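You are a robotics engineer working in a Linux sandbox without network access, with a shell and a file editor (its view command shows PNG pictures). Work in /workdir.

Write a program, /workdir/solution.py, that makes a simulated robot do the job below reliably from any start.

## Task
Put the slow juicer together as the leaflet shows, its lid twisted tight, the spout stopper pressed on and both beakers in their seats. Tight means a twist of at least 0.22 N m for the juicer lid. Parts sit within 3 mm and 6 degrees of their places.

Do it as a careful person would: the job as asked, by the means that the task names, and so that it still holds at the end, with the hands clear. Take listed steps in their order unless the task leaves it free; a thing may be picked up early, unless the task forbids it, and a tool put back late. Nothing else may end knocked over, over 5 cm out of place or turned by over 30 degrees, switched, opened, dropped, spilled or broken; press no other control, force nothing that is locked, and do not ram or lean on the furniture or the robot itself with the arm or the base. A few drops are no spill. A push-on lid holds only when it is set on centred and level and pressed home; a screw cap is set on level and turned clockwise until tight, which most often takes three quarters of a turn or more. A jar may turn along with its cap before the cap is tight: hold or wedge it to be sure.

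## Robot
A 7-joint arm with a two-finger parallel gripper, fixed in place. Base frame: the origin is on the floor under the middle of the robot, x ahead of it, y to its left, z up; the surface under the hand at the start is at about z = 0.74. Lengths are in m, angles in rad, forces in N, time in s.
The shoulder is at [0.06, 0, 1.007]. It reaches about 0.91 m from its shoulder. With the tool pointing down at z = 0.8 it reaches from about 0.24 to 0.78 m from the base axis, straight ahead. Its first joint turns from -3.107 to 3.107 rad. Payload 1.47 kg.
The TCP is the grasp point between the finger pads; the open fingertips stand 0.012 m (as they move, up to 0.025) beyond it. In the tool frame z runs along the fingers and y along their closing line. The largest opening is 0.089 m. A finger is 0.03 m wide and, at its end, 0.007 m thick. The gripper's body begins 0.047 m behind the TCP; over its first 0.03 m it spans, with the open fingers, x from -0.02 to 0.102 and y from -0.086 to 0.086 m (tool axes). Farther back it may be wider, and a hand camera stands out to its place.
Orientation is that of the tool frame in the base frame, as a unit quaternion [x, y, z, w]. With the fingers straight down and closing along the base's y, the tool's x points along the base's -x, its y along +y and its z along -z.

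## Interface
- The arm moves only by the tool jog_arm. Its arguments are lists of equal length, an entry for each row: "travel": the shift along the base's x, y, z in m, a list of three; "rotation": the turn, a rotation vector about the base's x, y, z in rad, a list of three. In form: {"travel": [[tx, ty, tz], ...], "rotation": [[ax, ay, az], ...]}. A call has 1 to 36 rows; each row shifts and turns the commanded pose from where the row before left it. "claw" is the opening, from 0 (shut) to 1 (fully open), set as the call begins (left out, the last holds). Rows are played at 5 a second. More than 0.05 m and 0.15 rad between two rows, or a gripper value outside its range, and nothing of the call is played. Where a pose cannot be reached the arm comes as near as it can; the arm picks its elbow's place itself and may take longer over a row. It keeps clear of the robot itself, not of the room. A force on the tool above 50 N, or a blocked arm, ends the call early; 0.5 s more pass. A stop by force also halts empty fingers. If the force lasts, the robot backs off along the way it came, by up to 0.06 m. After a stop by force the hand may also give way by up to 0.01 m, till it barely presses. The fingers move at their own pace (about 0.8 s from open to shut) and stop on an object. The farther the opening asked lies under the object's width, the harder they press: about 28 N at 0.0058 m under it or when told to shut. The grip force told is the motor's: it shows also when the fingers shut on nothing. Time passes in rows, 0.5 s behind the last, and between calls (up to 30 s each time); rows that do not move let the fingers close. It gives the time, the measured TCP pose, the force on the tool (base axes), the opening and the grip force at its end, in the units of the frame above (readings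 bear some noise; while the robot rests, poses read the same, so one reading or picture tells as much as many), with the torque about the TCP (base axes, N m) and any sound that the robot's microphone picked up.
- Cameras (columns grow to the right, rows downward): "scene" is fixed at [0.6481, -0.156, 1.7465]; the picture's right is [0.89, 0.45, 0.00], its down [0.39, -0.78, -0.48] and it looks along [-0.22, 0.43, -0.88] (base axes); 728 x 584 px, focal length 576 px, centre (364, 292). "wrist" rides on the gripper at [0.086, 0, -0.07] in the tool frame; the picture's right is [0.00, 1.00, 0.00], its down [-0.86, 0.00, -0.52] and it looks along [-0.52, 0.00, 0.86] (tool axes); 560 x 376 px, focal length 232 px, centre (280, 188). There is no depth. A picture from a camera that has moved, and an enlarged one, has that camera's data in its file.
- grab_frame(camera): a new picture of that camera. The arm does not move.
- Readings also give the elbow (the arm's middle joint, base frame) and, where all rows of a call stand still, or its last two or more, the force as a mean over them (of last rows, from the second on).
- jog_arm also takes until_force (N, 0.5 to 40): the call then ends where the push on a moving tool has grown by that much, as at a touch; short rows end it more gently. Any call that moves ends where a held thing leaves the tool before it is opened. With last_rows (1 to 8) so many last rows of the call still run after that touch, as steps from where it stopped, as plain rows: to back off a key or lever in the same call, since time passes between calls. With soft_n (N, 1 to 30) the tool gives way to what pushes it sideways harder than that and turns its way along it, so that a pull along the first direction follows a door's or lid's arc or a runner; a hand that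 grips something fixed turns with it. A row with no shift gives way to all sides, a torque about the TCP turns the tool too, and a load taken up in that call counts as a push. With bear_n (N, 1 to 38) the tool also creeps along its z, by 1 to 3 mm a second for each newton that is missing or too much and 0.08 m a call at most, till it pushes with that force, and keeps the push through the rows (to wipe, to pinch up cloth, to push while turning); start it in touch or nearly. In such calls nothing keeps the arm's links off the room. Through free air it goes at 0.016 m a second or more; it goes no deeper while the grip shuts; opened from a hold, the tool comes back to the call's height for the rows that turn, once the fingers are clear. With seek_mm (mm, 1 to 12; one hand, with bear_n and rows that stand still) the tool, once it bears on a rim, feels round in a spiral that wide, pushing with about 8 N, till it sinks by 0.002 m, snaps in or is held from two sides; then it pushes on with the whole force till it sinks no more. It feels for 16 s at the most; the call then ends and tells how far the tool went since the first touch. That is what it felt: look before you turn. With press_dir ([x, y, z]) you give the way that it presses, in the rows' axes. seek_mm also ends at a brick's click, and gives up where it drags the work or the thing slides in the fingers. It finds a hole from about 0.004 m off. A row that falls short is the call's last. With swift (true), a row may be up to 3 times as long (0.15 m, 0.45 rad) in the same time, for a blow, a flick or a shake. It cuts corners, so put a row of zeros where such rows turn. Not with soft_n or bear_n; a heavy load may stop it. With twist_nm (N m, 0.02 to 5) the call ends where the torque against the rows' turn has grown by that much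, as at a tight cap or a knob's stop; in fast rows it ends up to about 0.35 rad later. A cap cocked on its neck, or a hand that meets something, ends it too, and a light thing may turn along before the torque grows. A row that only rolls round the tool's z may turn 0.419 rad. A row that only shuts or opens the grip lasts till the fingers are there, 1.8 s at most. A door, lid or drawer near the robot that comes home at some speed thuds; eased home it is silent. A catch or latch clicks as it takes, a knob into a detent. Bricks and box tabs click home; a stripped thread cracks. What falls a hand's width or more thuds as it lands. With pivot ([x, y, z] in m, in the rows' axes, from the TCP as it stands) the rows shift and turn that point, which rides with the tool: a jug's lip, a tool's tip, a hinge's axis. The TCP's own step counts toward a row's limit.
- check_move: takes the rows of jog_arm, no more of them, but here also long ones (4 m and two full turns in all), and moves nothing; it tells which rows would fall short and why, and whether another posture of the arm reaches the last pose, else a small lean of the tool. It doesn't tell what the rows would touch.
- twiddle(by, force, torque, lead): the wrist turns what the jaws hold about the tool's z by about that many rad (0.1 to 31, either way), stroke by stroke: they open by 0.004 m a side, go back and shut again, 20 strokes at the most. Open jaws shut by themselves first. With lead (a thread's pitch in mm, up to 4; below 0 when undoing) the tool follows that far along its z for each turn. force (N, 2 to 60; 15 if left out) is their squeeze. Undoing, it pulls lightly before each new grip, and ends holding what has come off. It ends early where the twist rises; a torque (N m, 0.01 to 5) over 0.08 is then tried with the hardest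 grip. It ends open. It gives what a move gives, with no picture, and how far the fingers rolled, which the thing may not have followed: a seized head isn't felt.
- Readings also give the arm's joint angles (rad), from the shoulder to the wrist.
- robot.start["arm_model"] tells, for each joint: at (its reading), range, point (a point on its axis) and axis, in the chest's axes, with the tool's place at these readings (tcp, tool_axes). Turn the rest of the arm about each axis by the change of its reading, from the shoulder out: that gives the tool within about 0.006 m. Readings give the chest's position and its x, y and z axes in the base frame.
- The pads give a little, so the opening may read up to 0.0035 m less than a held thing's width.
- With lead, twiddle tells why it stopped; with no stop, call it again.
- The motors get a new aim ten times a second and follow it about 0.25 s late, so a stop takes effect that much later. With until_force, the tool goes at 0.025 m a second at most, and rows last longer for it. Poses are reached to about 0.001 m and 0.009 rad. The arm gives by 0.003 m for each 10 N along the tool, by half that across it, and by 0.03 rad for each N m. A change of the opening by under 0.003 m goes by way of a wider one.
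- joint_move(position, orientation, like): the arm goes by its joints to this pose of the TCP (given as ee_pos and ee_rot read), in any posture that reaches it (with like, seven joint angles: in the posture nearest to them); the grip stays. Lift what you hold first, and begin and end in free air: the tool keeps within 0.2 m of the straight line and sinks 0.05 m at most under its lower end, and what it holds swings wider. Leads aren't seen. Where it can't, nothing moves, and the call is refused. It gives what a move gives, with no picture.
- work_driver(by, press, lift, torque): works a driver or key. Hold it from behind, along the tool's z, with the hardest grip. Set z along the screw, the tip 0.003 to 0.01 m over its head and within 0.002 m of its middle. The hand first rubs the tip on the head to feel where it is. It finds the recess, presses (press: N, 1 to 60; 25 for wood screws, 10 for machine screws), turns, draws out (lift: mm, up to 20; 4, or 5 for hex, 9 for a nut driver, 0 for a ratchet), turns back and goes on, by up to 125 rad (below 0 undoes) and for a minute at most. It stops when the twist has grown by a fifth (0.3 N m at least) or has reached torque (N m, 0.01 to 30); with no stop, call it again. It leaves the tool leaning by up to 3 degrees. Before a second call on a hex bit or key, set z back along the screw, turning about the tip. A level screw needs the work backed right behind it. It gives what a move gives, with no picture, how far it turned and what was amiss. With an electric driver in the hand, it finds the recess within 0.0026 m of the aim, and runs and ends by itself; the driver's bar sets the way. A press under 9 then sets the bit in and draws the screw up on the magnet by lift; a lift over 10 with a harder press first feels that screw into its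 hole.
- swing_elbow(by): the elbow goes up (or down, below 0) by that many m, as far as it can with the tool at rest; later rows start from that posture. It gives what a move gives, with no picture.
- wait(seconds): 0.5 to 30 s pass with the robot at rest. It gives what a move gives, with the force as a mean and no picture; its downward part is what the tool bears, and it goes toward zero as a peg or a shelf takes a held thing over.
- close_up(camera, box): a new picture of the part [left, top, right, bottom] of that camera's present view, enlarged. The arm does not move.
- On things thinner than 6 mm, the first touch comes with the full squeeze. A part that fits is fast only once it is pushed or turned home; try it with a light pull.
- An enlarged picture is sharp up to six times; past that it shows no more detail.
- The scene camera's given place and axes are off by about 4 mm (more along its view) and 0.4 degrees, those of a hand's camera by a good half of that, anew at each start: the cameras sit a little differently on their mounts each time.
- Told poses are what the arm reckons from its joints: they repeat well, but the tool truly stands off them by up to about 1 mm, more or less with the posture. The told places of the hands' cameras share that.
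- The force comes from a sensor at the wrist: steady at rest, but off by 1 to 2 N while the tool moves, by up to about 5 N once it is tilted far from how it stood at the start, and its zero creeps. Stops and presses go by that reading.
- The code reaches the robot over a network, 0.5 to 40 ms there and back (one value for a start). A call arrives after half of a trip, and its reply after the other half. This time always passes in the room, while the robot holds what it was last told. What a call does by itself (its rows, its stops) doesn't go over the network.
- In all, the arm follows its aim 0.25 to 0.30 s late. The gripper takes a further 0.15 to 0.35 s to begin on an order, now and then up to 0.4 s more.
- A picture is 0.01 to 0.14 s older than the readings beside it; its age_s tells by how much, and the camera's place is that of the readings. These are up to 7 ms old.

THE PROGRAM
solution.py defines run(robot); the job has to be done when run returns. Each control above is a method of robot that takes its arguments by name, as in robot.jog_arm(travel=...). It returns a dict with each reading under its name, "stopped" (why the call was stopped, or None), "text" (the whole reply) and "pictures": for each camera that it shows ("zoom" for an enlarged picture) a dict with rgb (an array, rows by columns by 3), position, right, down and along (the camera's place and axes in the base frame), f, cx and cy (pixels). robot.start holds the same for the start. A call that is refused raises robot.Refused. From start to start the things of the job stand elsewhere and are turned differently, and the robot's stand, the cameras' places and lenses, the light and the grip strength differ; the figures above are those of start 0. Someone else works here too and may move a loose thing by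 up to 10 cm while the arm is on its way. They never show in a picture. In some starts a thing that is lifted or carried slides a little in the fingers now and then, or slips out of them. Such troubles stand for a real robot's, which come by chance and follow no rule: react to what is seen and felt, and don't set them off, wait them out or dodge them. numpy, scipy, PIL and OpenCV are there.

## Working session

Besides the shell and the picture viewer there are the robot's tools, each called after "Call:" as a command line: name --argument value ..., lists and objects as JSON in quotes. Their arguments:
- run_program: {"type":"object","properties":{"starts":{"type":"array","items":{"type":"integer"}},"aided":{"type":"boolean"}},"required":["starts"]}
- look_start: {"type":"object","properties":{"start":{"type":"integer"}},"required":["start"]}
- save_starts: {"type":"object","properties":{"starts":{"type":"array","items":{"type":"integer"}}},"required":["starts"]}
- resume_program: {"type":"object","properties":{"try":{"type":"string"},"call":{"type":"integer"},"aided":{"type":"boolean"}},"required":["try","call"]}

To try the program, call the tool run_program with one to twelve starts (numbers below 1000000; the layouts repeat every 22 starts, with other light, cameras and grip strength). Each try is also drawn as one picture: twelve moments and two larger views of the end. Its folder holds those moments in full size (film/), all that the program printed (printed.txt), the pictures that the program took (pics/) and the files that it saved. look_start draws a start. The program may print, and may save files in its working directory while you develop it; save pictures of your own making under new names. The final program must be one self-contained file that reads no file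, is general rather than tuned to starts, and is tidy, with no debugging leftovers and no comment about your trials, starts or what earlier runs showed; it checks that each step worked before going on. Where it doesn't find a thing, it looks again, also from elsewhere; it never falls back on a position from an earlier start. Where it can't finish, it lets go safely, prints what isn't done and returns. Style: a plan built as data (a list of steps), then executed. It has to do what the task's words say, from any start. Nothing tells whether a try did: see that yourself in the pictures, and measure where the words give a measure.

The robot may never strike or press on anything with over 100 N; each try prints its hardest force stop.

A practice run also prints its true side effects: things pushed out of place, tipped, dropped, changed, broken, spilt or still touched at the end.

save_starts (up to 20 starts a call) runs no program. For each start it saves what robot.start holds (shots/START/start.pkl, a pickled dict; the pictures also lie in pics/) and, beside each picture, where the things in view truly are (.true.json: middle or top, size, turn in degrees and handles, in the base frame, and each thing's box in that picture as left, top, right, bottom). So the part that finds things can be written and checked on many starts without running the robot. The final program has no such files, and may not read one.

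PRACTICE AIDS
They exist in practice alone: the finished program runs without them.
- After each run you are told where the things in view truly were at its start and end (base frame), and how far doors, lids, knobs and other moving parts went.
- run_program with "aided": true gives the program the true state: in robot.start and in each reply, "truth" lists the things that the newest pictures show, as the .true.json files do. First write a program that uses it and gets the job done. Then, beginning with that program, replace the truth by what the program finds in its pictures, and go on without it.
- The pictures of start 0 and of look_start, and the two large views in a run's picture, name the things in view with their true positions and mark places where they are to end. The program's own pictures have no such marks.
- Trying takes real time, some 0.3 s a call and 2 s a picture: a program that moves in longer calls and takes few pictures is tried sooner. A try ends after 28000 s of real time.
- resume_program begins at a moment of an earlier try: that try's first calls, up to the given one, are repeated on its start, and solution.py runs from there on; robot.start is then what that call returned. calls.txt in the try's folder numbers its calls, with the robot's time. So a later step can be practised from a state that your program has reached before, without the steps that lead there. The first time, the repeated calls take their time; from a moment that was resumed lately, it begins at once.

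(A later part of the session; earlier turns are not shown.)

Call:
run_program --starts '[71,72,73,74,75,76]' --aided true

```text
start 71: the program ran to its end; ended at 1708 s after 690 calls; force stops 0; side effects: juicer seal is still touched; picture: runs/028_start71/film.png
truly, at the start (base frame, m): juicer base middle [0.432, 0.38, 0.815], turned -37.0 degrees; juice beaker middle [0.268, 0.62, 0.78], turned -28.0 degrees; pulp beaker middle [0.724, 0.054, 0.78], turned 17.0 degrees; juice sieve middle [0.218, 0.332, 0.755], turned 124.0 degrees; juicer bowl middle [0.395, 0.752, 0.767], turned -97.0 degrees; pulp gate middle [0.394, 0.243, 0.762], turned -53.0 degrees; sealing ring middle [0.543, 0.05, 0.746], turned 42.0 degrees; wiper cage middle [0.7, 0.269, 0.773], turned -149.0 degrees; strainer basket middle [0.614, 0.165, 0.781], turned -29.0 degrees; juicer auger middle [0.435, 0.051, 0.782], turned 158.0 degrees; feed hopper middle [0.069, 0.63, 0.76], turned 13.0 degrees; food pusher middle [0.405, 0.157, 0.783], turned -11.0 degrees; spout stopper middle [0.294, 0.259, 0.75], turned -172.0 degrees; juicer lid middle [0.122, 0.436, 0.79], turned 136.0 degrees; small drying stand middle [0.394, 0.243, 0.746], turned -53.0 degrees
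truly, at the end (base frame, m): juicer base middle [0.432, 0.38, 0.815], turned -37.0 degrees; juice beaker middle [0.516, 0.316, 0.793], turned -125.0 degrees; pulp beaker middle [0.348, 0.445, 0.793], turned 144.0 degrees; juice sieve middle [0.516, 0.316, 0.83], turned 57.0 degrees; juicer bowl middle [0.433, 0.379, 0.882], turned -37.0 degrees; pulp gate middle [0.363, 0.434, 0.877], turned 53.0 degrees; sealing ring middle [0.087, 0.053, 0.157], turned -128.0 degrees; wiper cage middle [0.7, 0.269, 0.773], turned -149.0 degrees; strainer basket middle [0.614, 0.165, 0.781], turned -29.0 degrees; juicer auger middle [0.435, 0.051, 0.782], turned 158.0 degrees; feed hopper middle [0.069, 0.63, 0.76], turned 13.0 degrees; food pusher middle [0.405, 0.157, 0.783], turned -11.0 degrees; spout stopper middle [0.46, 0.456, 0.75], turned -100.0 degrees; juicer lid middle [0.122, 0.436, 0.79], turned 136.0 degrees; small drying stand middle [0.395, 0.243, 0.746], turned -53.0 degrees
press on stopper: dropped on purpose
press on stopper: there is no way to grasp the stopper
press on stopper: out of patience
GAVE UP stopper
set in gate: dropped on purpose
set in ring: dropped on purpose
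set in ring: out of patience
GAVE UP ring
The juicer is put together.
real 2290

start 72: the program ran to its end; ended at 1747 s after 782 calls; force stops 0; side effects: none; picture: runs/028_start72/film.png
truly, at the start (base frame, m): juicer base middle [0.481, 0.433, 0.815], turned -56.0 degrees; juice beaker middle [0.076, 0.775, 0.78], turned 53.0 degrees; pulp beaker middle [0.69, -0.046, 0.78], turned -147.0 degrees; juice sieve middle [0.427, 0.141, 0.755], turned 96.0 degrees; juicer bowl middle [0.281, 0.717, 0.767], turned 121.0 degrees; pulp gate middle [0.396, 0.26, 0.762], turned -47.0 degrees; sealing ring middle [0.747, 0.21, 0.746], turned -168.0 degrees; wiper cage middle [0.668, 0.298, 0.773], turned 130.0 degrees; strainer basket middle [0.566, 0.183, 0.781], turned -16.0 degrees; juicer auger middle [0.708, 0.132, 0.782], turned -68.0 degrees; feed hopper middle [0.113, 0.599, 0.76], turned -41.0 degrees; food pusher middle [0.613, 0.081, 0.783], turned 168.0 degrees; spout stopper middle [0.279, 0.301, 0.75], turned -87.0 degrees; juicer lid middle [0.221, 0.418, 0.79], turned -135.0 degrees; small drying stand middle [0.396, 0.26, 0.746], turned -47.0 degrees
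truly, at the end (base frame, m): juicer base middle [0.481, 0.433, 0.815], turned -56.0 degrees; juice beaker middle [0.541, 0.346, 0.793], turned 52.0 degrees; pulp beaker middle [0.422, 0.522, 0.793], turned -38.0 degrees; juice sieve middle [0.541, 0.346, 0.83], turned 175.0 degrees; juicer bowl middle [0.482, 0.432, 0.882], turned -56.0 degrees; pulp gate middle [0.432, 0.505, 0.877], turned 35.0 degrees; sealing ring middle [0.481, 0.434, 0.866], turned 11.0 degrees; wiper cage middle [0.668, 0.298, 0.773], turned 130.0 degrees; strainer basket middle [0.566, 0.183, 0.781], turned -16.0 degrees; juicer auger middle [0.708, 0.132, 0.782], turned -68.0 degrees; feed hopper middle [0.113, 0.599, 0.76], turned -41.0 degrees; food pusher middle [0.613, 0.081, 0.783], turned 168.0 degrees; spout stopper middle [0.529, 0.363, 0.881], turned 104.0 degrees; juicer lid middle [0.221, 0.418, 0.79], turned -135.0 degrees; small drying stand middle [0.396, 0.26, 0.746], turned -47.0 degrees; slow juicer leaflet middle [0.654, 0.649, 0.873], turned -43.0 degrees
press on stopper: dropped on purpose
set in gate: dropped on purpose
set in ring: dropped on purpose
The juicer is put together.
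real 2168

start 73: the program ran to its end; ended at 2057 s after 1012 calls; force stops 0; side effects: none; picture: runs/028_start73/film.png
truly, at the start (base frame, m): juicer base middle [0.476, 0.505, 0.815], turned -44.0 degrees; juice beaker middle [0.262, 0.669, 0.78], turned -105.0 degrees; pulp beaker middle [0.747, 0.074, 0.78], turned -21.0 degrees; juice sieve middle [0.275, 0.475, 0.755], turned -147.0 degrees; juicer bowl middle [0.203, 0.81, 0.767], turned 60.0 degrees; pulp gate middle [0.361, 0.41, 0.762], turned -27.0 degrees; sealing ring middle [0.378, 0.279, 0.746], turned -14.0 degrees; wiper cage middle [0.697, 0.325, 0.773], turned -69.0 degrees; strainer basket middle [0.619, 0.208, 0.781], turned 115.0 degrees; juicer auger middle [0.489, 0.177, 0.782], turned -130.0 degrees; feed hopper middle [0.028, 0.669, 0.76], turned 28.0 degrees; food pusher middle [0.446, 0.249, 0.783], turned -165.0 degrees; spout stopper middle [0.519, 0.254, 0.75], turned 147.0 degrees; juicer lid middle [0.165, 0.568, 0.79], turned -49.0 degrees; small drying stand middle [0.361, 0.41, 0.746], turned -27.0 degrees
truly, at the end (base frame, m): juicer base middle [0.486, 0.569, 0.815], turned -46.0 degrees; juice beaker middle [0.561, 0.492, 0.793], turned -45.0 degrees; pulp beaker middle [0.413, 0.646, 0.793], turned -18.0 degrees; juice sieve middle [0.56, 0.492, 0.83], turned -100.0 degrees; juicer bowl middle [0.487, 0.568, 0.882], turned -46.0 degrees; pulp gate middle [0.481, 0.354, 0.758], turned -134.0 degrees; sealing ring middle [0.732, 0.067, 0.746], turned -45.0 degrees; wiper cage middle [0.697, 0.325, 0.773], turned -69.0 degrees; strainer basket middle [0.619, 0.208, 0.781], turned 115.0 degrees; juicer auger middle [0.489, 0.177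, 0.782], turned -130.0 degrees; feed hopper middle [0.028, 0.669, 0.76], turned 28.0 degrees; food pusher middle [0.446, 0.249, 0.783], turned -165.0 degrees; spout stopper middle [0.545, 0.508, 0.881], turned 71.0 degrees; juicer lid middle [0.165, 0.568, 0.79], turned -49.0 degrees
measure base: the base is no longer where it was seen
set in juice beaker: stopped in row 2: the held thing left the tool
set in bowl: the bowl does not go into its seat
press on stopper: dropped on purpose
set in gate: stopped in row 1: the held thing left the tool
set in gate: out of patience
GAVE UP gate
set in ring: the ring could not be picked up for its seat
GAVE UP ring
The juicer is put together.
real 2417

start 74: the program ran to its end; ended at 1691 s after 790 calls; force stops 0; side effects: juicer stopper on the floor; picture: runs/028_start74/film.png
truly, at the start (base frame, m): juicer base middle [0.41, 0.539, 0.815], turned -47.0 degrees; juice beaker middle [0.166, 0.796, 0.78], turned -135.0 degrees; pulp beaker middle [0.669, 0.133, 0.78], turned 27.0 degrees; juice sieve middle [0.237, 0.515, 0.755], turned 112.0 degrees; juicer bowl middle [0.296, 0.756, 0.767], turned 48.0 degrees; pulp gate middle [0.266, 0.381, 0.762], turned -30.0 degrees; sealing ring middle [0.384, 0.268, 0.746], turned 171.0 degrees; wiper cage middle [0.632, 0.433, 0.773], turned -124.0 degrees; strainer basket middle [0.556, 0.332, 0.781], turned 31.0 degrees; juicer auger middle [0.481, 0.207, 0.782], turned 18.0 degrees; feed hopper middle [0.027, 0.777, 0.76], turned -32.0 degrees; food pusher middle [0.706, 0.307, 0.783], turned -34.0 degrees; spout stopper middle [0.356, 0.441, 0.75], turned 110.0 degrees; juicer lid middle [0.141, 0.611, 0.79], turned 35.0 degrees
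truly, at the end (base frame, m): juicer base middle [0.41, 0.539, 0.815], turned -47.0 degrees; juice beaker middle [0.482, 0.461, 0.793], turned -122.0 degrees; pulp beaker middle [0.338, 0.618, 0.793], turned 131.0 degrees; juice sieve middle [0.483, 0.461, 0.83], turned 141.0 degrees; juicer bowl middle [0.411, 0.538, 0.882], turned -48.0 degrees; pulp gate middle [0.351, 0.604, 0.877], turned -138.0 degrees; sealing ring middle [0.41, 0.54, 0.866], turned -123.0 degrees; wiper cage middle [0.632, 0.433, 0.773], turned -124.0 degrees; strainer basket middle [0.556, 0.332, 0.781], turned 31.0 degrees; juicer auger middle [0.654, 0.134, 0.767], turned 87.0 degrees; feed hopper middle [0.027, 0.777, 0.76], turned -32.0 degrees; food pusher middle [0.706, 0.307, 0.783], turned -34.0 degrees; juicer lid middle [0.141, 0.611, 0.79], turned 35.0 degrees; small drying stand middle [0.267, 0.381, 0.746], turned -32.0 degrees; slow juicer leaflet middle [0.639, 0.726, 0.873], turned -42.0 degrees
press on stopper: dropped on purpose
press on stopper: something is in the way
press on stopper: out of patience
GAVE UP stopper
set in gate: dropped on purpose
set in ring: dropped on purpose
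The juicer is put together.
real 2010

start 75: the program ran to its end; ended at 1514 s after 619 calls; force stops 0; side effects: none; picture: runs/028_start75/film.png
truly, at the start (base frame, m): juicer base middle [0.485, 0.333, 0.815], turned -45.0 degrees; juice beaker middle [0.157, 0.75, 0.78], turned 19.0 degrees; pulp beaker middle [0.776, 0.077, 0.78], turned 99.0 degrees; juice sieve middle [0.315, 0.289, 0.755], turned 101.0 degrees; juicer bowl middle [0.311, 0.636, 0.767], turned -57.0 degrees; pulp gate middle [0.424, 0.125, 0.762], turned -35.0 degrees; sealing ring middle [0.601, 0.053, 0.746], turned 96.0 degrees; wiper cage middle [0.646, 0.167, 0.773], turned 131.0 degrees; strainer basket middle [0.801, 0.237, 0.781], turned -178.0 degrees; juicer auger middle [0.54, -0.001, 0.782], turned 43.0 degrees; feed hopper middle [0.052, 0.649, 0.76], turned -115.0 degrees; food pusher middle [0.483, 0.173, 0.783], turned 33.0 degrees; spout stopper middle [0.684, 0.29, 0.75], turned 83.0 degrees; juicer lid middle [0.216, 0.435, 0.79], turned -64.0 degrees; small drying stand middle [0.424, 0.125, 0.746], turned -35.0 degrees
truly, at the end (base frame, m): juicer base middle [0.485, 0.333, 0.815], turned -45.0 degrees; juice beaker middle [0.56, 0.258, 0.793], turned 33.0 degrees; pulp beaker middle [0.411, 0.41, 0.793], turned 83.0 degrees; juice sieve middle [0.56, 0.258, 0.83], turned 11.0 degrees; juicer bowl middle [0.487, 0.332, 0.882], turned -46.0 degrees; pulp gate middle [0.424, 0.396, 0.877], turned -136.0 degrees; sealing ring middle [0.497, 0.311, 0.876], turned -159.0 degrees; wiper cage middle [0.646, 0.167, 0.773], turned 131.0 degrees; strainer basket middle [0.801, 0.237, 0.781], turned -178.0 degrees; juicer auger middle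 [0.54, -0.001, 0.782], turned 43.0 degrees; feed hopper middle [0.052, 0.649, 0.76], turned -115.0 degrees; food pusher middle [0.483, 0.173, 0.783], turned 33.0 degrees; spout stopper middle [0.545, 0.273, 0.881], turned 88.0 degrees; juicer lid middle [0.216, 0.435, 0.79], turned -64.0 degrees; small drying stand middle [0.423, 0.125, 0.746], turned -35.0 degrees; slow juicer leaflet middle [0.66, 0.578, 0.873], turned -50.0 degrees
press on stopper: dropped on purpose
set in gate: dropped on purpose
set in ring: dropped on purpose
set in ring: there is no way to grasp the ring
GAVE UP ring
The juicer is put together.
real 2869

start 76: the program ran to its end; ended at 1879 s after 769 calls; force stops 0; side effects: none; picture: runs/028_start76/film.png
truly, at the start (base frame, m): juicer base middle [0.541, 0.483, 0.815], turned 150.0 degrees; juice beaker middle [0.103, 0.683, 0.78], turned -162.0 degrees; pulp beaker middle [0.799, 0.067, 0.78], turned 67.0 degrees; juice sieve middle [0.324, 0.422, 0.755], turned 34.0 degrees; juicer bowl middle [0.197, 0.815, 0.767], turned -28.0 degrees; pulp gate middle [0.451, 0.333, 0.762], turned -53.0 degrees; sealing ring middle [0.398, 0.302, 0.746], turned -143.0 degrees; wiper cage middle [0.81, 0.329, 0.773], turned -40.0 degrees; strainer basket middle [0.691, 0.208, 0.781], turned -21.0 degrees; juicer auger middle [0.525, 0.255, 0.782], turned -146.0 degrees; feed hopper middle [0.202, 0.557, 0.76], turned 35.0 degrees; food pusher middle [0.582, 0.132, 0.783], turned 129.0 degrees; spout stopper middle [0.415, 0.409, 0.75], turned -121.0 degrees; juicer lid middle [0.328, 0.611, 0.79], turned -43.0 degrees
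truly, at the end (base frame, m): juicer base middle [0.541, 0.483, 0.815], turned 150.0 degrees; juice beaker middle [0.449, 0.536, 0.793], turned -117.0 degrees; pulp beaker middle [0.633, 0.43, 0.793], turned 37.0 degrees; juice sieve middle [0.449, 0.536, 0.83], turned -26.0 degrees; juicer bowl middle [0.539, 0.484, 0.882], turned 150.0 degrees; pulp gate middle [0.376, 0.416, 0.742], turned -22.0 degrees; sealing ring middle [0.54, 0.483, 0.866], turned -83.0 degrees; wiper cage middle [0.81, 0.329, 0.773], turned -40.0 degrees; strainer basket middle [0.691, 0.208, 0.781], turned -21.0 degrees; juicer auger middle [0.525, 0.255, 0.782], turned -146.0 degrees; feed hopper middle [0.202, 0.557, 0.76], turned 35.0 degrees; food pusher middle [0.582, 0.132, 0.783], turned 129.0 degrees; spout stopper middle [0.467, 0.526, 0.881], turned 118.0 degrees; juicer lid middle [0.328, 0.611, 0.79], turned -43.0 degrees; small drying stand middle [0.451, 0.333, 0.746], turned -53.0 degrees; slow juicer leaflet middle [0.75, 0.654, 0.873], turned -49.0 degrees
press on stopper: dropped on purpose
set in gate: dropped on purpose
set in gate: out of patience
GAVE UP gate
set in ring: dropped on purpose
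The juicer is put together.
real 2367
```

```bash
cd /workdir; ls; wc -l dev/*.py; cat build.sh
```

```text
build.sh
c.sh
dev
dev_ctx3a
dev_ctx4
dev_ctx5
dev_ctx6
dev_ctx8
dev_ctx9
lg.sh
lint.py
mont.py
pics
runs
shots
solution.py
start0
sub.py
tmp
    26 dev/aid.py
   220 dev/arm.py
   142 dev/bench.py
    47 dev/drop.py
   269 dev/geom.py
    11 dev/head.py
   200 dev/hunt.py
   512 dev/job.py
    35 dev/lay.py
     6 dev/lib.py
    41 dev/off.py
    58 dev/parts.py
    88 dev/plan.py
    20 dev/small.py
    69 dev/spy.py
   202 dev/vision.py
   297 dev/ways.py
    36 dev/x0.py
    26 dev/x1.py
  2305 total
#!/bin/bash
# usage: build.sh            -> final build ;  build.sh dev [RESUME_STATE|-] [LASTSTEP] -> logging build
cd /workdir/dev; cat head.py geom.py vision.py parts.py plan.py arm.py bench.py hunt.py ways.py job.py > /tmp/sol.py
if [ "$1" = dev ]; then cat spy.py aid.py >> /tmp/sol.py; r=None; [ -n "$2" ] && [ "$2" != - ] && r="'$(realpath /workdir/$2)'"; echo "RESUME = $r; LASTSTEP = ${3:-99}" >> /tmp/sol.py
else sed -i '/self\.note(/d' /tmp/sol.py; fi
cp /tmp/sol.py /workdir/solution.py; python /workdir/lint.py; wc -l /workdir/solution.py
```

```bash
cd /workdir; cat dev/job.py
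```

```text
# ---------------------------------------------------------------- the job

# Bearing and distance of the places on the table that the hand's camera looks down on in a search.
LOOKOUTS = [(0.75, 0.6), (0.3, 0.56), (1.2, 0.56), (0.75, 0.44), (-0.1, 0.65), (1.6, 0.65), (0.5, 0.68), (1.0, 0.68)]
FAIR = 0.75
ATTEMPTS = 10
PATIENCE = 1200
TWIST = 0.38
PINCH = 12 * MM


class Job:
    def __init__(self, robot):
        self.arm = Arm(robot)
        self.bench = Bench()
        self.held = self.grasp = self.in_hand = None
        self.way_out = None

    # ---- moving

    @property
    def load(self):
        return (self.held, self.in_hand) if self.held else ()

    def travel(self, goal, floor=CEILING, **how):
        """Goes to a pose by a free way. Where the hand is hemmed in, it first edges toward more room."""
        gap = max(self.arm.gap, how.get("claw", 0) * FULL_GAP)
        for _ in range(3):
            way = best_way(self.bench, self.arm.aim, goal, gap, self.load, floor)
            if way is not None:
                if self.arm.follow(way, **how):
                    raise Trouble("something is in the way")
                return self.arm.raise_elbow()
            steps = [shifted(self.arm.aim, 0.025 * np.r_[side, 0.5]) for side in COMPASS]
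            self.arm.line(max(steps, key=lambda T: clearance(self.bench, T, gap, self.load).min() - (not reachable(T))),
                          5 * MM, until_force=8)
        raise Trouble("there is no free way for the arm")

    def approach(self, goal, **how):
        self.travel(goal, TABLE, until_force=8, **how)

    def hover(self, tool, height, **how):
        """Goes over this pose, with the lowest point of the hand and its load at this height."""
        points = np.r_[hand(0).surface(12 * MM), carried_by(self.load)]
        self.travel(within_reach(tool, tool[2, 3] + height - apply(tool, points)[:, 2].min()), **how)

    def overlook(self, angle, distance):
        self.travel(from_polar(angle, np.clip(distance - 0.1, 0.34, 0.58), TABLE + 0.42, lean_y=-0.54), TABLE + 0.2)

    # ---- seeing

    def look_at(self, *names, margin=0.0):
        if self.held:
            self.bench.poses[self.held] = self.arm.tool @ self.in_hand
        return self.picture([(name, self.bench.poses[name]) for name in names], margin)

    def picture(self, things, margin):
        points = np.concatenate([apply(T, PARTS[name].shape.surface(8 * MM)) for name, T in things])
        view = self.arm.look(np.concatenate([points + margin * np.r_[way, 0] for way in COMPASS[::4]]))
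        if self.held:
            self.bench.poses[self.held] = view.tool @ self.in_hand
        return view

    def sightings(self, wide, name, closer=True):
        """Poses at which a wide view's colours suggest a standing thing, each after how well its edges bear that out."""
        looks = "loaded stand" if PARTS[name].rest else name
        part = PARTS[looks]
        shift = max(15 * MM, part.shape.radius / 4.5)
        spans = np.array([shift, shift, 0, 0, 0, 0.25 if part.turns == 1 else 0.4])
        for guess in candidates(wide, self.bench, name):
            view = self.picture([(looks, guess)], shift) if closer else wide
            T, share = max((self.bench.fit([view], looks, guess @ upright((0, 0, 0), angle), ROUGHLY, spans)
                            for angle in (np.arange(4) * np.pi / 4 if part.turns == 2 else [0])), key=itemgetter(1))
            if name == "base" and name in self.bench.poses and abs(yaw_of(inverse(T) @ self.bench.poses[name])) > np.pi / 2:
                T = T @ HALF_TURN
            if not self.bench.is_taken(name, T):
                yield share / part.seen, upright(np.r_[T[:2, 3], guess[2, 3]], yaw_of(T))

    def examinations(self, wide, name, visited):
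        """The like for a part that may lie any way up, on the table or on other things; no place is visited twice."""
        shape, home = PARTS[name].shape, self.bench.home(name)
        places = [(apply(guess, shape.middle), 0.02) for guess in candidates(wide, self.bench, name)]
        last = self.bench.middle(name) if name in self.bench.poses else None
        if last is not None:
            places.insert(1, (np.r_[last[:2], TABLE + 0.04], 0.05))
        if home is not None:
            over_seat = last is not None and np.linalg.norm((last - home[:3, 3])[:2]) < 0.06
            places.insert(0 if over_seat else len(places), (apply(home, shape.middle) + 0.025 * UP, 0.05))
        for middle, spread in places:
            for _ in range(2):
                if any(np.linalg.norm(middle - old) < 6 * MM for old in visited):
                    break
                visited.append(middle)
                views = []
                for tool in viewpoints(self.bench, middle, 0.19 + shape.radius):
                    self.travel(tool, claw=1.0)
                    views.append(self.arm.look(middle + (shape.radius + spread + 0.02) * np.r_[np.eye(3), -np.eye(3)]))
                merit, T = any_pose(views, self.bench, name, middle, spread) if len(views) > 1 else (0, None)
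                if merit > 0.6:
                    yield merit, T
                    middle, spread = apply(T, shape.middle), 0.02

    def find(self, *names):
        """Searches for the lost ones of these things, first near where they were last, then lying any way up."""
        def lost():
            return sorted((name for name in names if name in self.bench.lost), key=self.bench.fallen.__contains__)

        last = [self.bench.middle(name) for name in lost() if name in self.bench.poses]
        best, visited = {name: (FAIR, None) for name in names}, {name: [] for name in names}
        for _ in range(2):
            for lookout in [(bearing(p), span(p)) for p in last] + LOOKOUTS:
                if not lost():
                    return
                self.overlook(*lookout)
                wide = self.arm.look()
                for name in lost():
                    fallen = name in self.bench.fallen
                    for merit, T in self.examinations(wide, name, visited[name]) if fallen else self.sightings(wide, name):
                        best[name] = max(best[name], (merit, T), key=MERIT)
                        if merit >= 1:
                            self.bench.found(name, T)
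                            break
            for name in lost():
                if PARTS[name].grip and name not in self.bench.fallen:
                    self.bench.fallen.add(name)
                    best[name] = FAIR, None
                elif best[name][1] is None:
                    raise Trouble(f"the {name} is nowhere to be seen")
                else:
                    self.bench.found(name, best[name][1])

    def track(self, view, name, shift):
        """Updates a loose thing from a view; gives how far it stands from where it was thought to be.

        One view tells less of a lying part than the three did that found it, so it counts only if the part has moved.
        """
        old, points = self.bench.poses[name], PARTS[name].shape.surface(8 * MM)
        T, share = self.bench.fit([view], name, old, ON_TABLE, np.array([shift, shift, 0, 0, 0, 0.2]))
        moved = np.linalg.norm(apply(T, points) - apply(old, points), axis=1).max()
        if share < (0.85 if standing(old) else 0.6) * PARTS[name].seen or (moved > 6 * MM and not standing(old)):
            self.bench.lose(name)
            self.find(name)
            return np.inf
        if not standing(old):
            return 0
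        self.bench.move(name, T)
        return moved

    def is_unchanged(self, name, margin, slack):
        """Tells whether a part and the things round it are still where they were seen, and finds those that are not."""
        self.bench.review(self.arm.overview(), name)
        moved = self.track(self.look_at(name, margin=margin), name, 0.8 * slack)
        unchanged = moved < slack and not self.bench.lost
        self.find(*WANTED)
        return unchanged

    def check_hold(self, view):
        """Measures how the part sits in the fingers: it slides downward, and it may swing, above all in a pinch."""
        closing, steep, T = view.tool[:3, 1], self.grasp.steep, view.tool @ self.in_hand
        level = unit(np.cross(UP, closing))
        frame = pose(apply(view.tool, [0, 0, fingertip(self.arm.gap) - self.grasp.pivot]),
                     np.c_[level, closing, np.cross(level, closing)])

        def fit(start, sigmas, shifts, turns):
            return self.bench.fit([view], self.held, start, sigmas, np.r_[np.multiply(shifts, MM), turns], frame)

        if self.grasp.width < PINCH:
            searches = [((2, 0, 12), (0, 0.8, 0.15)), ((0, 1, 12), (0.06, 0, 0.15)), ((2, 1, 1), (0.03, 0.15, 0.06))]
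            for shifts, turns in searches[not steep:]:
                T, share = fit(T, SWUNG, shifts, turns)
        else:
            slid = fit(T, SLID + np.eye(6)[0] * steep * MM, (2 * steep, 0, max(12, self.grasp.depth / MM)), (0, 0, 0))
            swung = fit(T, SWUNG, (2, 0, 12), (0, 0.8 if steep else 0.15, 0))
            T, share = swung if swung[1] > slid[1] + 0.12 else slid
        seen = share >= 0.7 * PARTS[self.held].seen
        if seen:
            self.in_hand, self.bench.poses[self.held] = inverse(view.tool) @ T, T
        return seen

    def check_seat(self, step):
        """Tells whether the part is seen in its seat, in doubt from two sides, and notes where it is seen."""
        name, part = step.part, PARTS[step.part]
        home = self.bench.poses[name] = nearest_turn(name, self.bench.seat(step), self.bench.poses[name])
        views = []
        for sigmas, shift in ((IN_SEAT, 0), (NEAR_SEAT, 4 * MM)):
            if views:
                roll = polar(self.arm.aim)[5]
                self.hover(from_polar(bearing(home[:3, 3]), span(home[:3, 3]), TABLE, roll=roll - np.copysign(1.8, roll)),
                           max(self.bench.top(), home[2, 3] + part.shape.height) + 0.03)
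            views.append(self.look_at(name, step.carrier))
            T, share = self.bench.fit(views, name, home, sigmas, np.array([shift, shift, 6 * MM + shift, 0, 0, 0]))
            off = np.linalg.norm(apply(T, part.shape.middle) - apply(home, part.shape.middle))
            self.note("seated", (inverse(home) @ T)[:3, 3], f"lean {np.degrees(lean_of(T)):.1f} share {share:.2f}")
            if share >= 0.8 * part.seen and off < 2 * MM + shift / 4 and angle_between(home, T) < 0.08:
                self.bench.poses[name] = upright(np.r_[T[:2, 3], home[2, 3]], yaw_of(T))
                return True
        self.bench.poses[name] = T
        if share < 0.8 * part.seen:
            self.bench.fell(name, home)
        return False

    # ---- handling

    def holds(self):
        return bool(self.held) and -4.5 * MM < self.arm.gap - self.grasp.width < 2.5 * MM and self.arm.gap > 1 * MM

    def take_hold(self, name, grasp, T):
        """Goes down round the part from just over it and shuts the fingers."""
        self.way_out = self.arm.aim
        self.arm.line(backed(T @ grasp.pose, grasp, 6 * MM))
        if self.arm.line(T @ grasp.pose, 4 * MM, until_force=5):
            self.bench.fell(name, T)
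            raise Trouble(f"the fingers met something on their way round the {name}")
        self.arm.claw(0)
        self.held, self.grasp, self.in_hand = name, grasp, inverse(self.arm.tool) @ T
        self.in_hand[1, 3] = inverse(grasp.pose)[1, 3]
        if not self.holds():
            raise Trouble(f"the fingers did not close on the {name}")

    def let_go(self):
        self.bench.poses[self.held] = self.arm.tool @ self.in_hand
        self.held = self.way_out = None
        self.arm.claw(self.grasp.opening)
        self.arm.line(backed(self.arm.aim, self.grasp, 15 * MM), 0.01)

    def pick(self, name, grasp, T, rise):
        """Looks twice on the way to the part and lifts it; tells whether all stayed as it had been seen."""
        low, high = PARTS[name].shape.heights(T)
        self.bench.tried[name].append(T @ grasp.pose)
        self.bench.poses[name] = T
        self.hover(T @ grasp.pose, max(CEILING, high + 0.025), claw=grasp.opening / FULL_GAP)
        if not self.is_unchanged(name, 20 * MM, 15 * MM):
            return False
        T = nearest_turn(name, self.bench.poses[name], T)
        self.approach(backed(T @ grasp.pose, grasp, 15 * MM))
        if not self.is_unchanged(name, 5 * MM, 5 * MM):
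            return False
        self.take_hold(name, grasp, nearest_turn(name, self.bench.poses[name], T))
        self.way_out = None
        if low < TABLE + 8 * MM:
            self.arm.line(shifted(self.arm.aim, LIFT * UP), 0.012)
        elif self.arm.line(shifted(self.arm.aim, max(LIFT, rise) * UP), 5 * MM, until_force=10):
            self.let_go()
            self.bench.fell(name, self.bench.poses[name])
            raise Trouble(f"the {name} is stuck")
        if not self.holds():
            raise Trouble(f"the {name} slipped out of the fingers")
        return True

    def fetch(self, step):
        """Picks a part up so that it can go to its seat; where no grasp serves for both, it is righted or moved first."""
        name, part, rise = step.part, PARTS[step.part], step.entry * MM + 5 * MM
        for _ in range(ATTEMPTS):
            self.find(name)
            choices = grasps(part.grip) if standing(self.bench.poses[name]) else righting_grasps(name) if part.rest else []
            grasp, T = best_grasp(self.bench, name, choices, [(self.bench.seat(step), rise)])
            if grasp is None:
                self.move_aside(name, rise)
            elif self.pick(name, grasp, T, rise):
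                return
        raise Trouble(f"the {name} could not be picked up for its seat")

    def move_aside(self, name, rise):
        grasp, T = best_grasp(self.bench, name, moving_grasps(name))
        if grasp is None and PARTS[name].shape.radius < 0.03:
            grasp, T = best_grasp(self.bench, name, skew_grasps(name, self.bench.poses[name]))
        if grasp is None:
            self.bench.fell(name, self.bench.poses[name])
            raise Trouble(f"there is no way to grasp the {name}")
        if self.pick(name, grasp, T, rise):
            self.put_aside()

    def put_aside(self):
        """Sets the held part down on a free spot of the table, as upright as the grasp allows."""
        name = self.held
        for _ in range(3):
            grasp = self.grasp._replace(pose=inverse(self.in_hand))
            grasp = grasp if rank_of(name, grasp) <= rank_of(name, self.grasp) else self.grasp
            spot, before = best_spot(self.bench, name, grasp), self.in_hand
            self.hover(spot @ grasp.pose, TABLE + 0.07)
            seen = self.check_hold(self.look_at(name, margin=0.025 * grasp.steep))
            if angle_between(before, self.in_hand) < 0.15:
                break
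        tool = spot @ grasp.pose
        drop = PARTS[name].shape.heights(tool @ self.in_hand)[0] - TABLE
        self.approach(shifted(tool, (max(-drop, 0) + 15 * MM) * UP))
        self.arm.line(shifted(tool, -(drop + 8 * MM) * UP), 2.5 * MM, until_force=4)
        self.let_go()
        if seen and standing(self.bench.poses[name]) and not (grasp.steep or PARTS[name].rest):
            self.bench.poses[name] = upright(np.r_[self.bench.poses[name][:2, 3], TABLE], yaw_of(self.bench.poses[name]))
        else:
            self.bench.fell(name, self.bench.poses[name])

    def bring(self, step):
        """Brings the held part just over its seat; gives the pose that it has at home."""
        name, rise, missed = step.part, step.entry * MM + 5 * MM, 0
        for _ in range(ATTEMPTS):
            _, home = best_pose(self.bench, name, self.grasp._replace(pose=inverse(self.in_hand)),
                                turnings(name, self.bench.seat(step)), rise)
            if home is None:
                raise Trouble(f"the {name} cannot be brought to its seat in this grasp")
            self.hover(home @ inverse(self.in_hand), max(home[2, 3] + rise + 0.02, TABLE + 0.1))
            view = self.look_at(name, "base")
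            if not self.check_hold(view):
                raise Trouble(f"the {name} does not sit in the fingers as it should")
            if self.track(view, "base", 8 * MM) > 10 * MM:
                continue
            home = nearest_turn(name, self.bench.seat(step), home)
            self.approach(shifted(home, rise * UP) @ inverse(self.in_hand))
            view = self.look_at(name, step.carrier)
            self.check_hold(view)
            T, share = self.bench.fit([view], step.carrier, self.bench.poses[step.carrier], ON_CARRIER,
                                      np.array([2 * MM, 2 * MM, 0, 0, 0, 0.05]))
            if share >= 0.7 * PARTS[step.carrier].seen:
                self.bench.move(step.carrier, T)
                home = nearest_turn(name, self.bench.seat(step), home)
                self.arm.settle(shifted(home, rise * UP) @ inverse(self.in_hand))
                self.way_out = self.arm.aim
                return home
            missed += 1
            if missed == 3 and step.carrier in self.bench.carriers:
                self.bench.fell(step.carrier, self.bench.poses[step.carrier])
                break
        raise Trouble(f"the seat of the {name} does not stay where it was seen")

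    def height_over(self, home):
        return (self.arm.tool @ self.in_hand)[2, 3] - home[2, 3]

    def lower(self, home, force):
        goal = shifted(self.arm.aim, -(self.height_over(home) + 8 * MM) * UP)
        return self.arm.line(goal, 2.5 * MM, until_force=force)

    def wiggle(self):
        """Feels for the seat in a small spiral, bearing down lightly."""
        start, share = self.arm.aim, np.linspace(0, 1, 29)[1:]
        radii, angles = 1.8 * MM * np.sin(np.pi * share ** 1.5), 7 * np.pi * share
        rows = [shifted(start, [r * np.cos(a), r * np.sin(a), 0]) for r, a in zip(radii, angles)]
        self.arm.follow(rows + [start] * 4, bear_n=3, press_dir=[0, 0, -1])

    def insert(self, step, home):
        """Lowers the held part until it is borne at the height of its seat."""
        self.bench.tried[step.part].append(home @ inverse(self.in_hand))
        for slack in (2 * MM, 2 * MM, 5 * MM):
            touched = self.lower(home, 4)
            self.note("lowered", self.height_over(home))
            if abs(self.height_over(home)) > 2 * MM:
                self.check_hold(self.look_at(step.part))
            if touched and self.height_over(home) <= slack:
                return
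            if touched:
                self.wiggle()
        raise Trouble(f"the {step.part} does not go into its seat")

    def confirm(self, step):
        if not self.check_seat(step):
            raise Trouble(f"the {step.part} is not seen in its seat")
        self.bench.carriers[step.part] = step.carrier

    def recover(self, keep):
        """After trouble: counts a part that left the fingers as lost, backs out, and sets down what is not to be kept."""
        if self.held and not self.holds():
            self.bench.fell(self.held, self.arm.tool @ self.in_hand)
            self.held = None
            self.arm.claw(self.grasp.opening)
        if self.held in self.bench.carriers:
            self.let_go()
        if self.way_out is not None:
            way_out, self.way_out = self.way_out, None
            self.arm.line(way_out, 6 * MM)
        if self.held and not keep:
            self.put_aside()

    # ---- the steps

    def limber_up(self, _):
        """Turns the last joint back from the end of its range."""
        roll = self.arm.reading["joint angles"][6]
        self.arm.line(self.arm.aim @ upright((0, 0, 0), np.clip(roll, -1.8, 1.8) - roll))
        self.arm.raise_elbow()

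    def spot(self, step):
        """Finds a tall thing with the scene camera, so that the arm can keep clear of it from the first move on."""
        name, overview = step.part, self.arm.overview()
        self.bench.edge = table_edge(overview)
        self.bench.review(overview)
        merit, T = max(self.sightings(overview, name, closer=False), key=MERIT, default=(0, None))
        if merit < FAIR:
            return self.find(name)
        self.bench.found(name, T)
        self.overlook(bearing(T[:3, 3]), 0.6)
        T, share = self.bench.fit([self.arm.look()], name, T, ON_TABLE, np.array([0.025, 0.025, 0, 0, 0, 0.06]))
        if share >= PARTS[name].seen:
            self.bench.move(name, T)

    def measure(self, step):
        """Finds the camera's true place on its mount, and which way round the base stands, from four views of it."""
        name, views, poses = step.part, [], []
        self.find(name)
        T = self.bench.poses[name]
        for roll, height in ((-2.2, 0.20), (-0.75, 0.18), (0.75, 0.24), (2.2, 0.18)):
            self.hover(from_polar(bearing(T[:3, 3]), span(T[:3, 3]), TABLE, roll=roll), TABLE + height, claw=1.0)
            views.append(self.look_at(name, margin=0.01))
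            place, share = self.bench.fit(views[-1:], name, T, ANYHOW, np.array([0.01, 0.01, 0.008, 0, 0, 0.04]))
            poses.append(place)
            if share < PARTS[name].seen:
                self.bench.lost.add(name)
                raise Trouble(f"the {name} is no longer where it was seen")
        misfit, correction, T = min((calibrate(views, PARTS[name].shape, [place @ way for place in poses], T @ way)
                                     for way in (np.eye(4), HALF_TURN)), key=itemgetter(0))
        self.note("calibrated", misfit, correction[:3, 3])
        if misfit > 0.4 * MM:
            self.bench.lost.add(name)
            raise Trouble(f"the views of the {name} do not agree")
        self.arm.correction = correction
        self.bench.move(name, T)

    def survey(self, _):
        self.find(*WANTED)

    def set_in(self, step):
        self.find("base", step.part)
        if not (self.held or self.bench.is_home(step.part)):
            self.fetch(step)
        if self.held:
            self.insert(step, self.bring(step))
            self.let_go()
        self.confirm(step)

    def press_on(self, step):
        """A harder push than needed would lever the bowl up, so the force grows only until the snap is heard."""
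        self.find("base")
        if not self.held:
            self.fetch(step)
        home = self.bring(step)
        self.arm.heard = ""
        for force in (4, 6, 9, 13):
            self.lower(home, force)
            self.note("pressed", self.height_over(home), self.arm.heard.strip())
            if "snap" in self.arm.heard.split("pop")[-1]:
                break
            self.wiggle()
        else:
            raise Trouble(f"the {step.part} does not snap on")
        self.let_go()
        self.confirm(step)
        if "snap" not in self.arm.heard.split("pop")[-1]:
            del self.bench.carriers[step.part]
            raise Trouble(f"the {step.part} came loose again")

    def tighten(self, step):
        """Turns the part clockwise, stroke by stroke, until the twist is reached with the part down in its seat."""
        self.find(step.part)
        if apart(self.bench.poses[step.part], self.bench.seat(step)) > 7 * MM:
            self.set_in(seating(step.part))
        self.bench.carriers[step.part] = step.carrier
        for _ in range(12):
            grasp, T, angle = best_stroke(self.bench, step.part)
            self.travel(backed(T @ grasp.pose, grasp, 15 * MM), TABLE, claw=grasp.opening / FULL_GAP)
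            idle = self.arm.twist
            self.take_hold(step.part, grasp, T)
            tight = False
            for share in np.diff(np.linspace(0, angle, int(angle / 0.8) + 2)):
                axis = upright((self.arm.aim @ self.in_hand)[:3, 3])
                rows = [nudged(self.arm.aim, np.r_[0, 0, 0, 0, 0, -a], axis) for a in np.linspace(0, share, 15)[1:]]
                tight = self.arm.follow(rows, bear_n=6, press_dir=[0, 0, -1],
                                        twist_nm=float(np.clip(TWIST - (self.arm.twist - idle), 0.08, TWIST)))
                self.note("twist", tight, self.height_over(self.bench.seat(step)), self.arm.twist - idle)
                if tight:
                    break
            self.let_go()
            if tight:
                if not self.check_seat(step):
                    raise Trouble(f"the {step.part} binds before it is down")
                return
        raise Trouble(f"the {step.part} does not get tight")

    def stand_clear(self, _):
        if self.held:
            self.arm.line(shifted(self.arm.aim, -(self.arm.aim[2, 3] - TABLE) * UP), 5 * MM, until_force=4)
            self.let_go()
        self.overlook(*LOOKOUTS[0])


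def carry_out(job, step, errors):
    """Does a step and tells whether it got done. After trouble it starts again, with its carrier if that has come off."""
    began = job.arm.time
    for attempt in range(ATTEMPTS):
        if job.arm.time > began + PATIENCE:
            break
        upset = step.carrier in job.bench.fallen
        try:
            if step is not PLAN[-1] or attempt < 2:
                job.recover(keep=attempt % 2 == 1 and not upset)
            if upset and not carry_out(job, seating(step.carrier), errors):
                break
            getattr(job, step.action.replace(" ", "_"))(step)
            return True
        except errors as trouble:
            print(f"{step.action} {step.part}: {trouble}")
    return False


def run(robot):
    job, errors = Job(robot), (Trouble, robot.Refused)
    for done, step in enumerate(PLAN):
        if not carry_out(job, step, errors):
            carry_out(job, PLAN[-1], errors)
            print("Not done:", "; ".join(f"{s.action} {s.part}" for s in PLAN[done:-1]))
            return
    print("The juicer is put together.")
```

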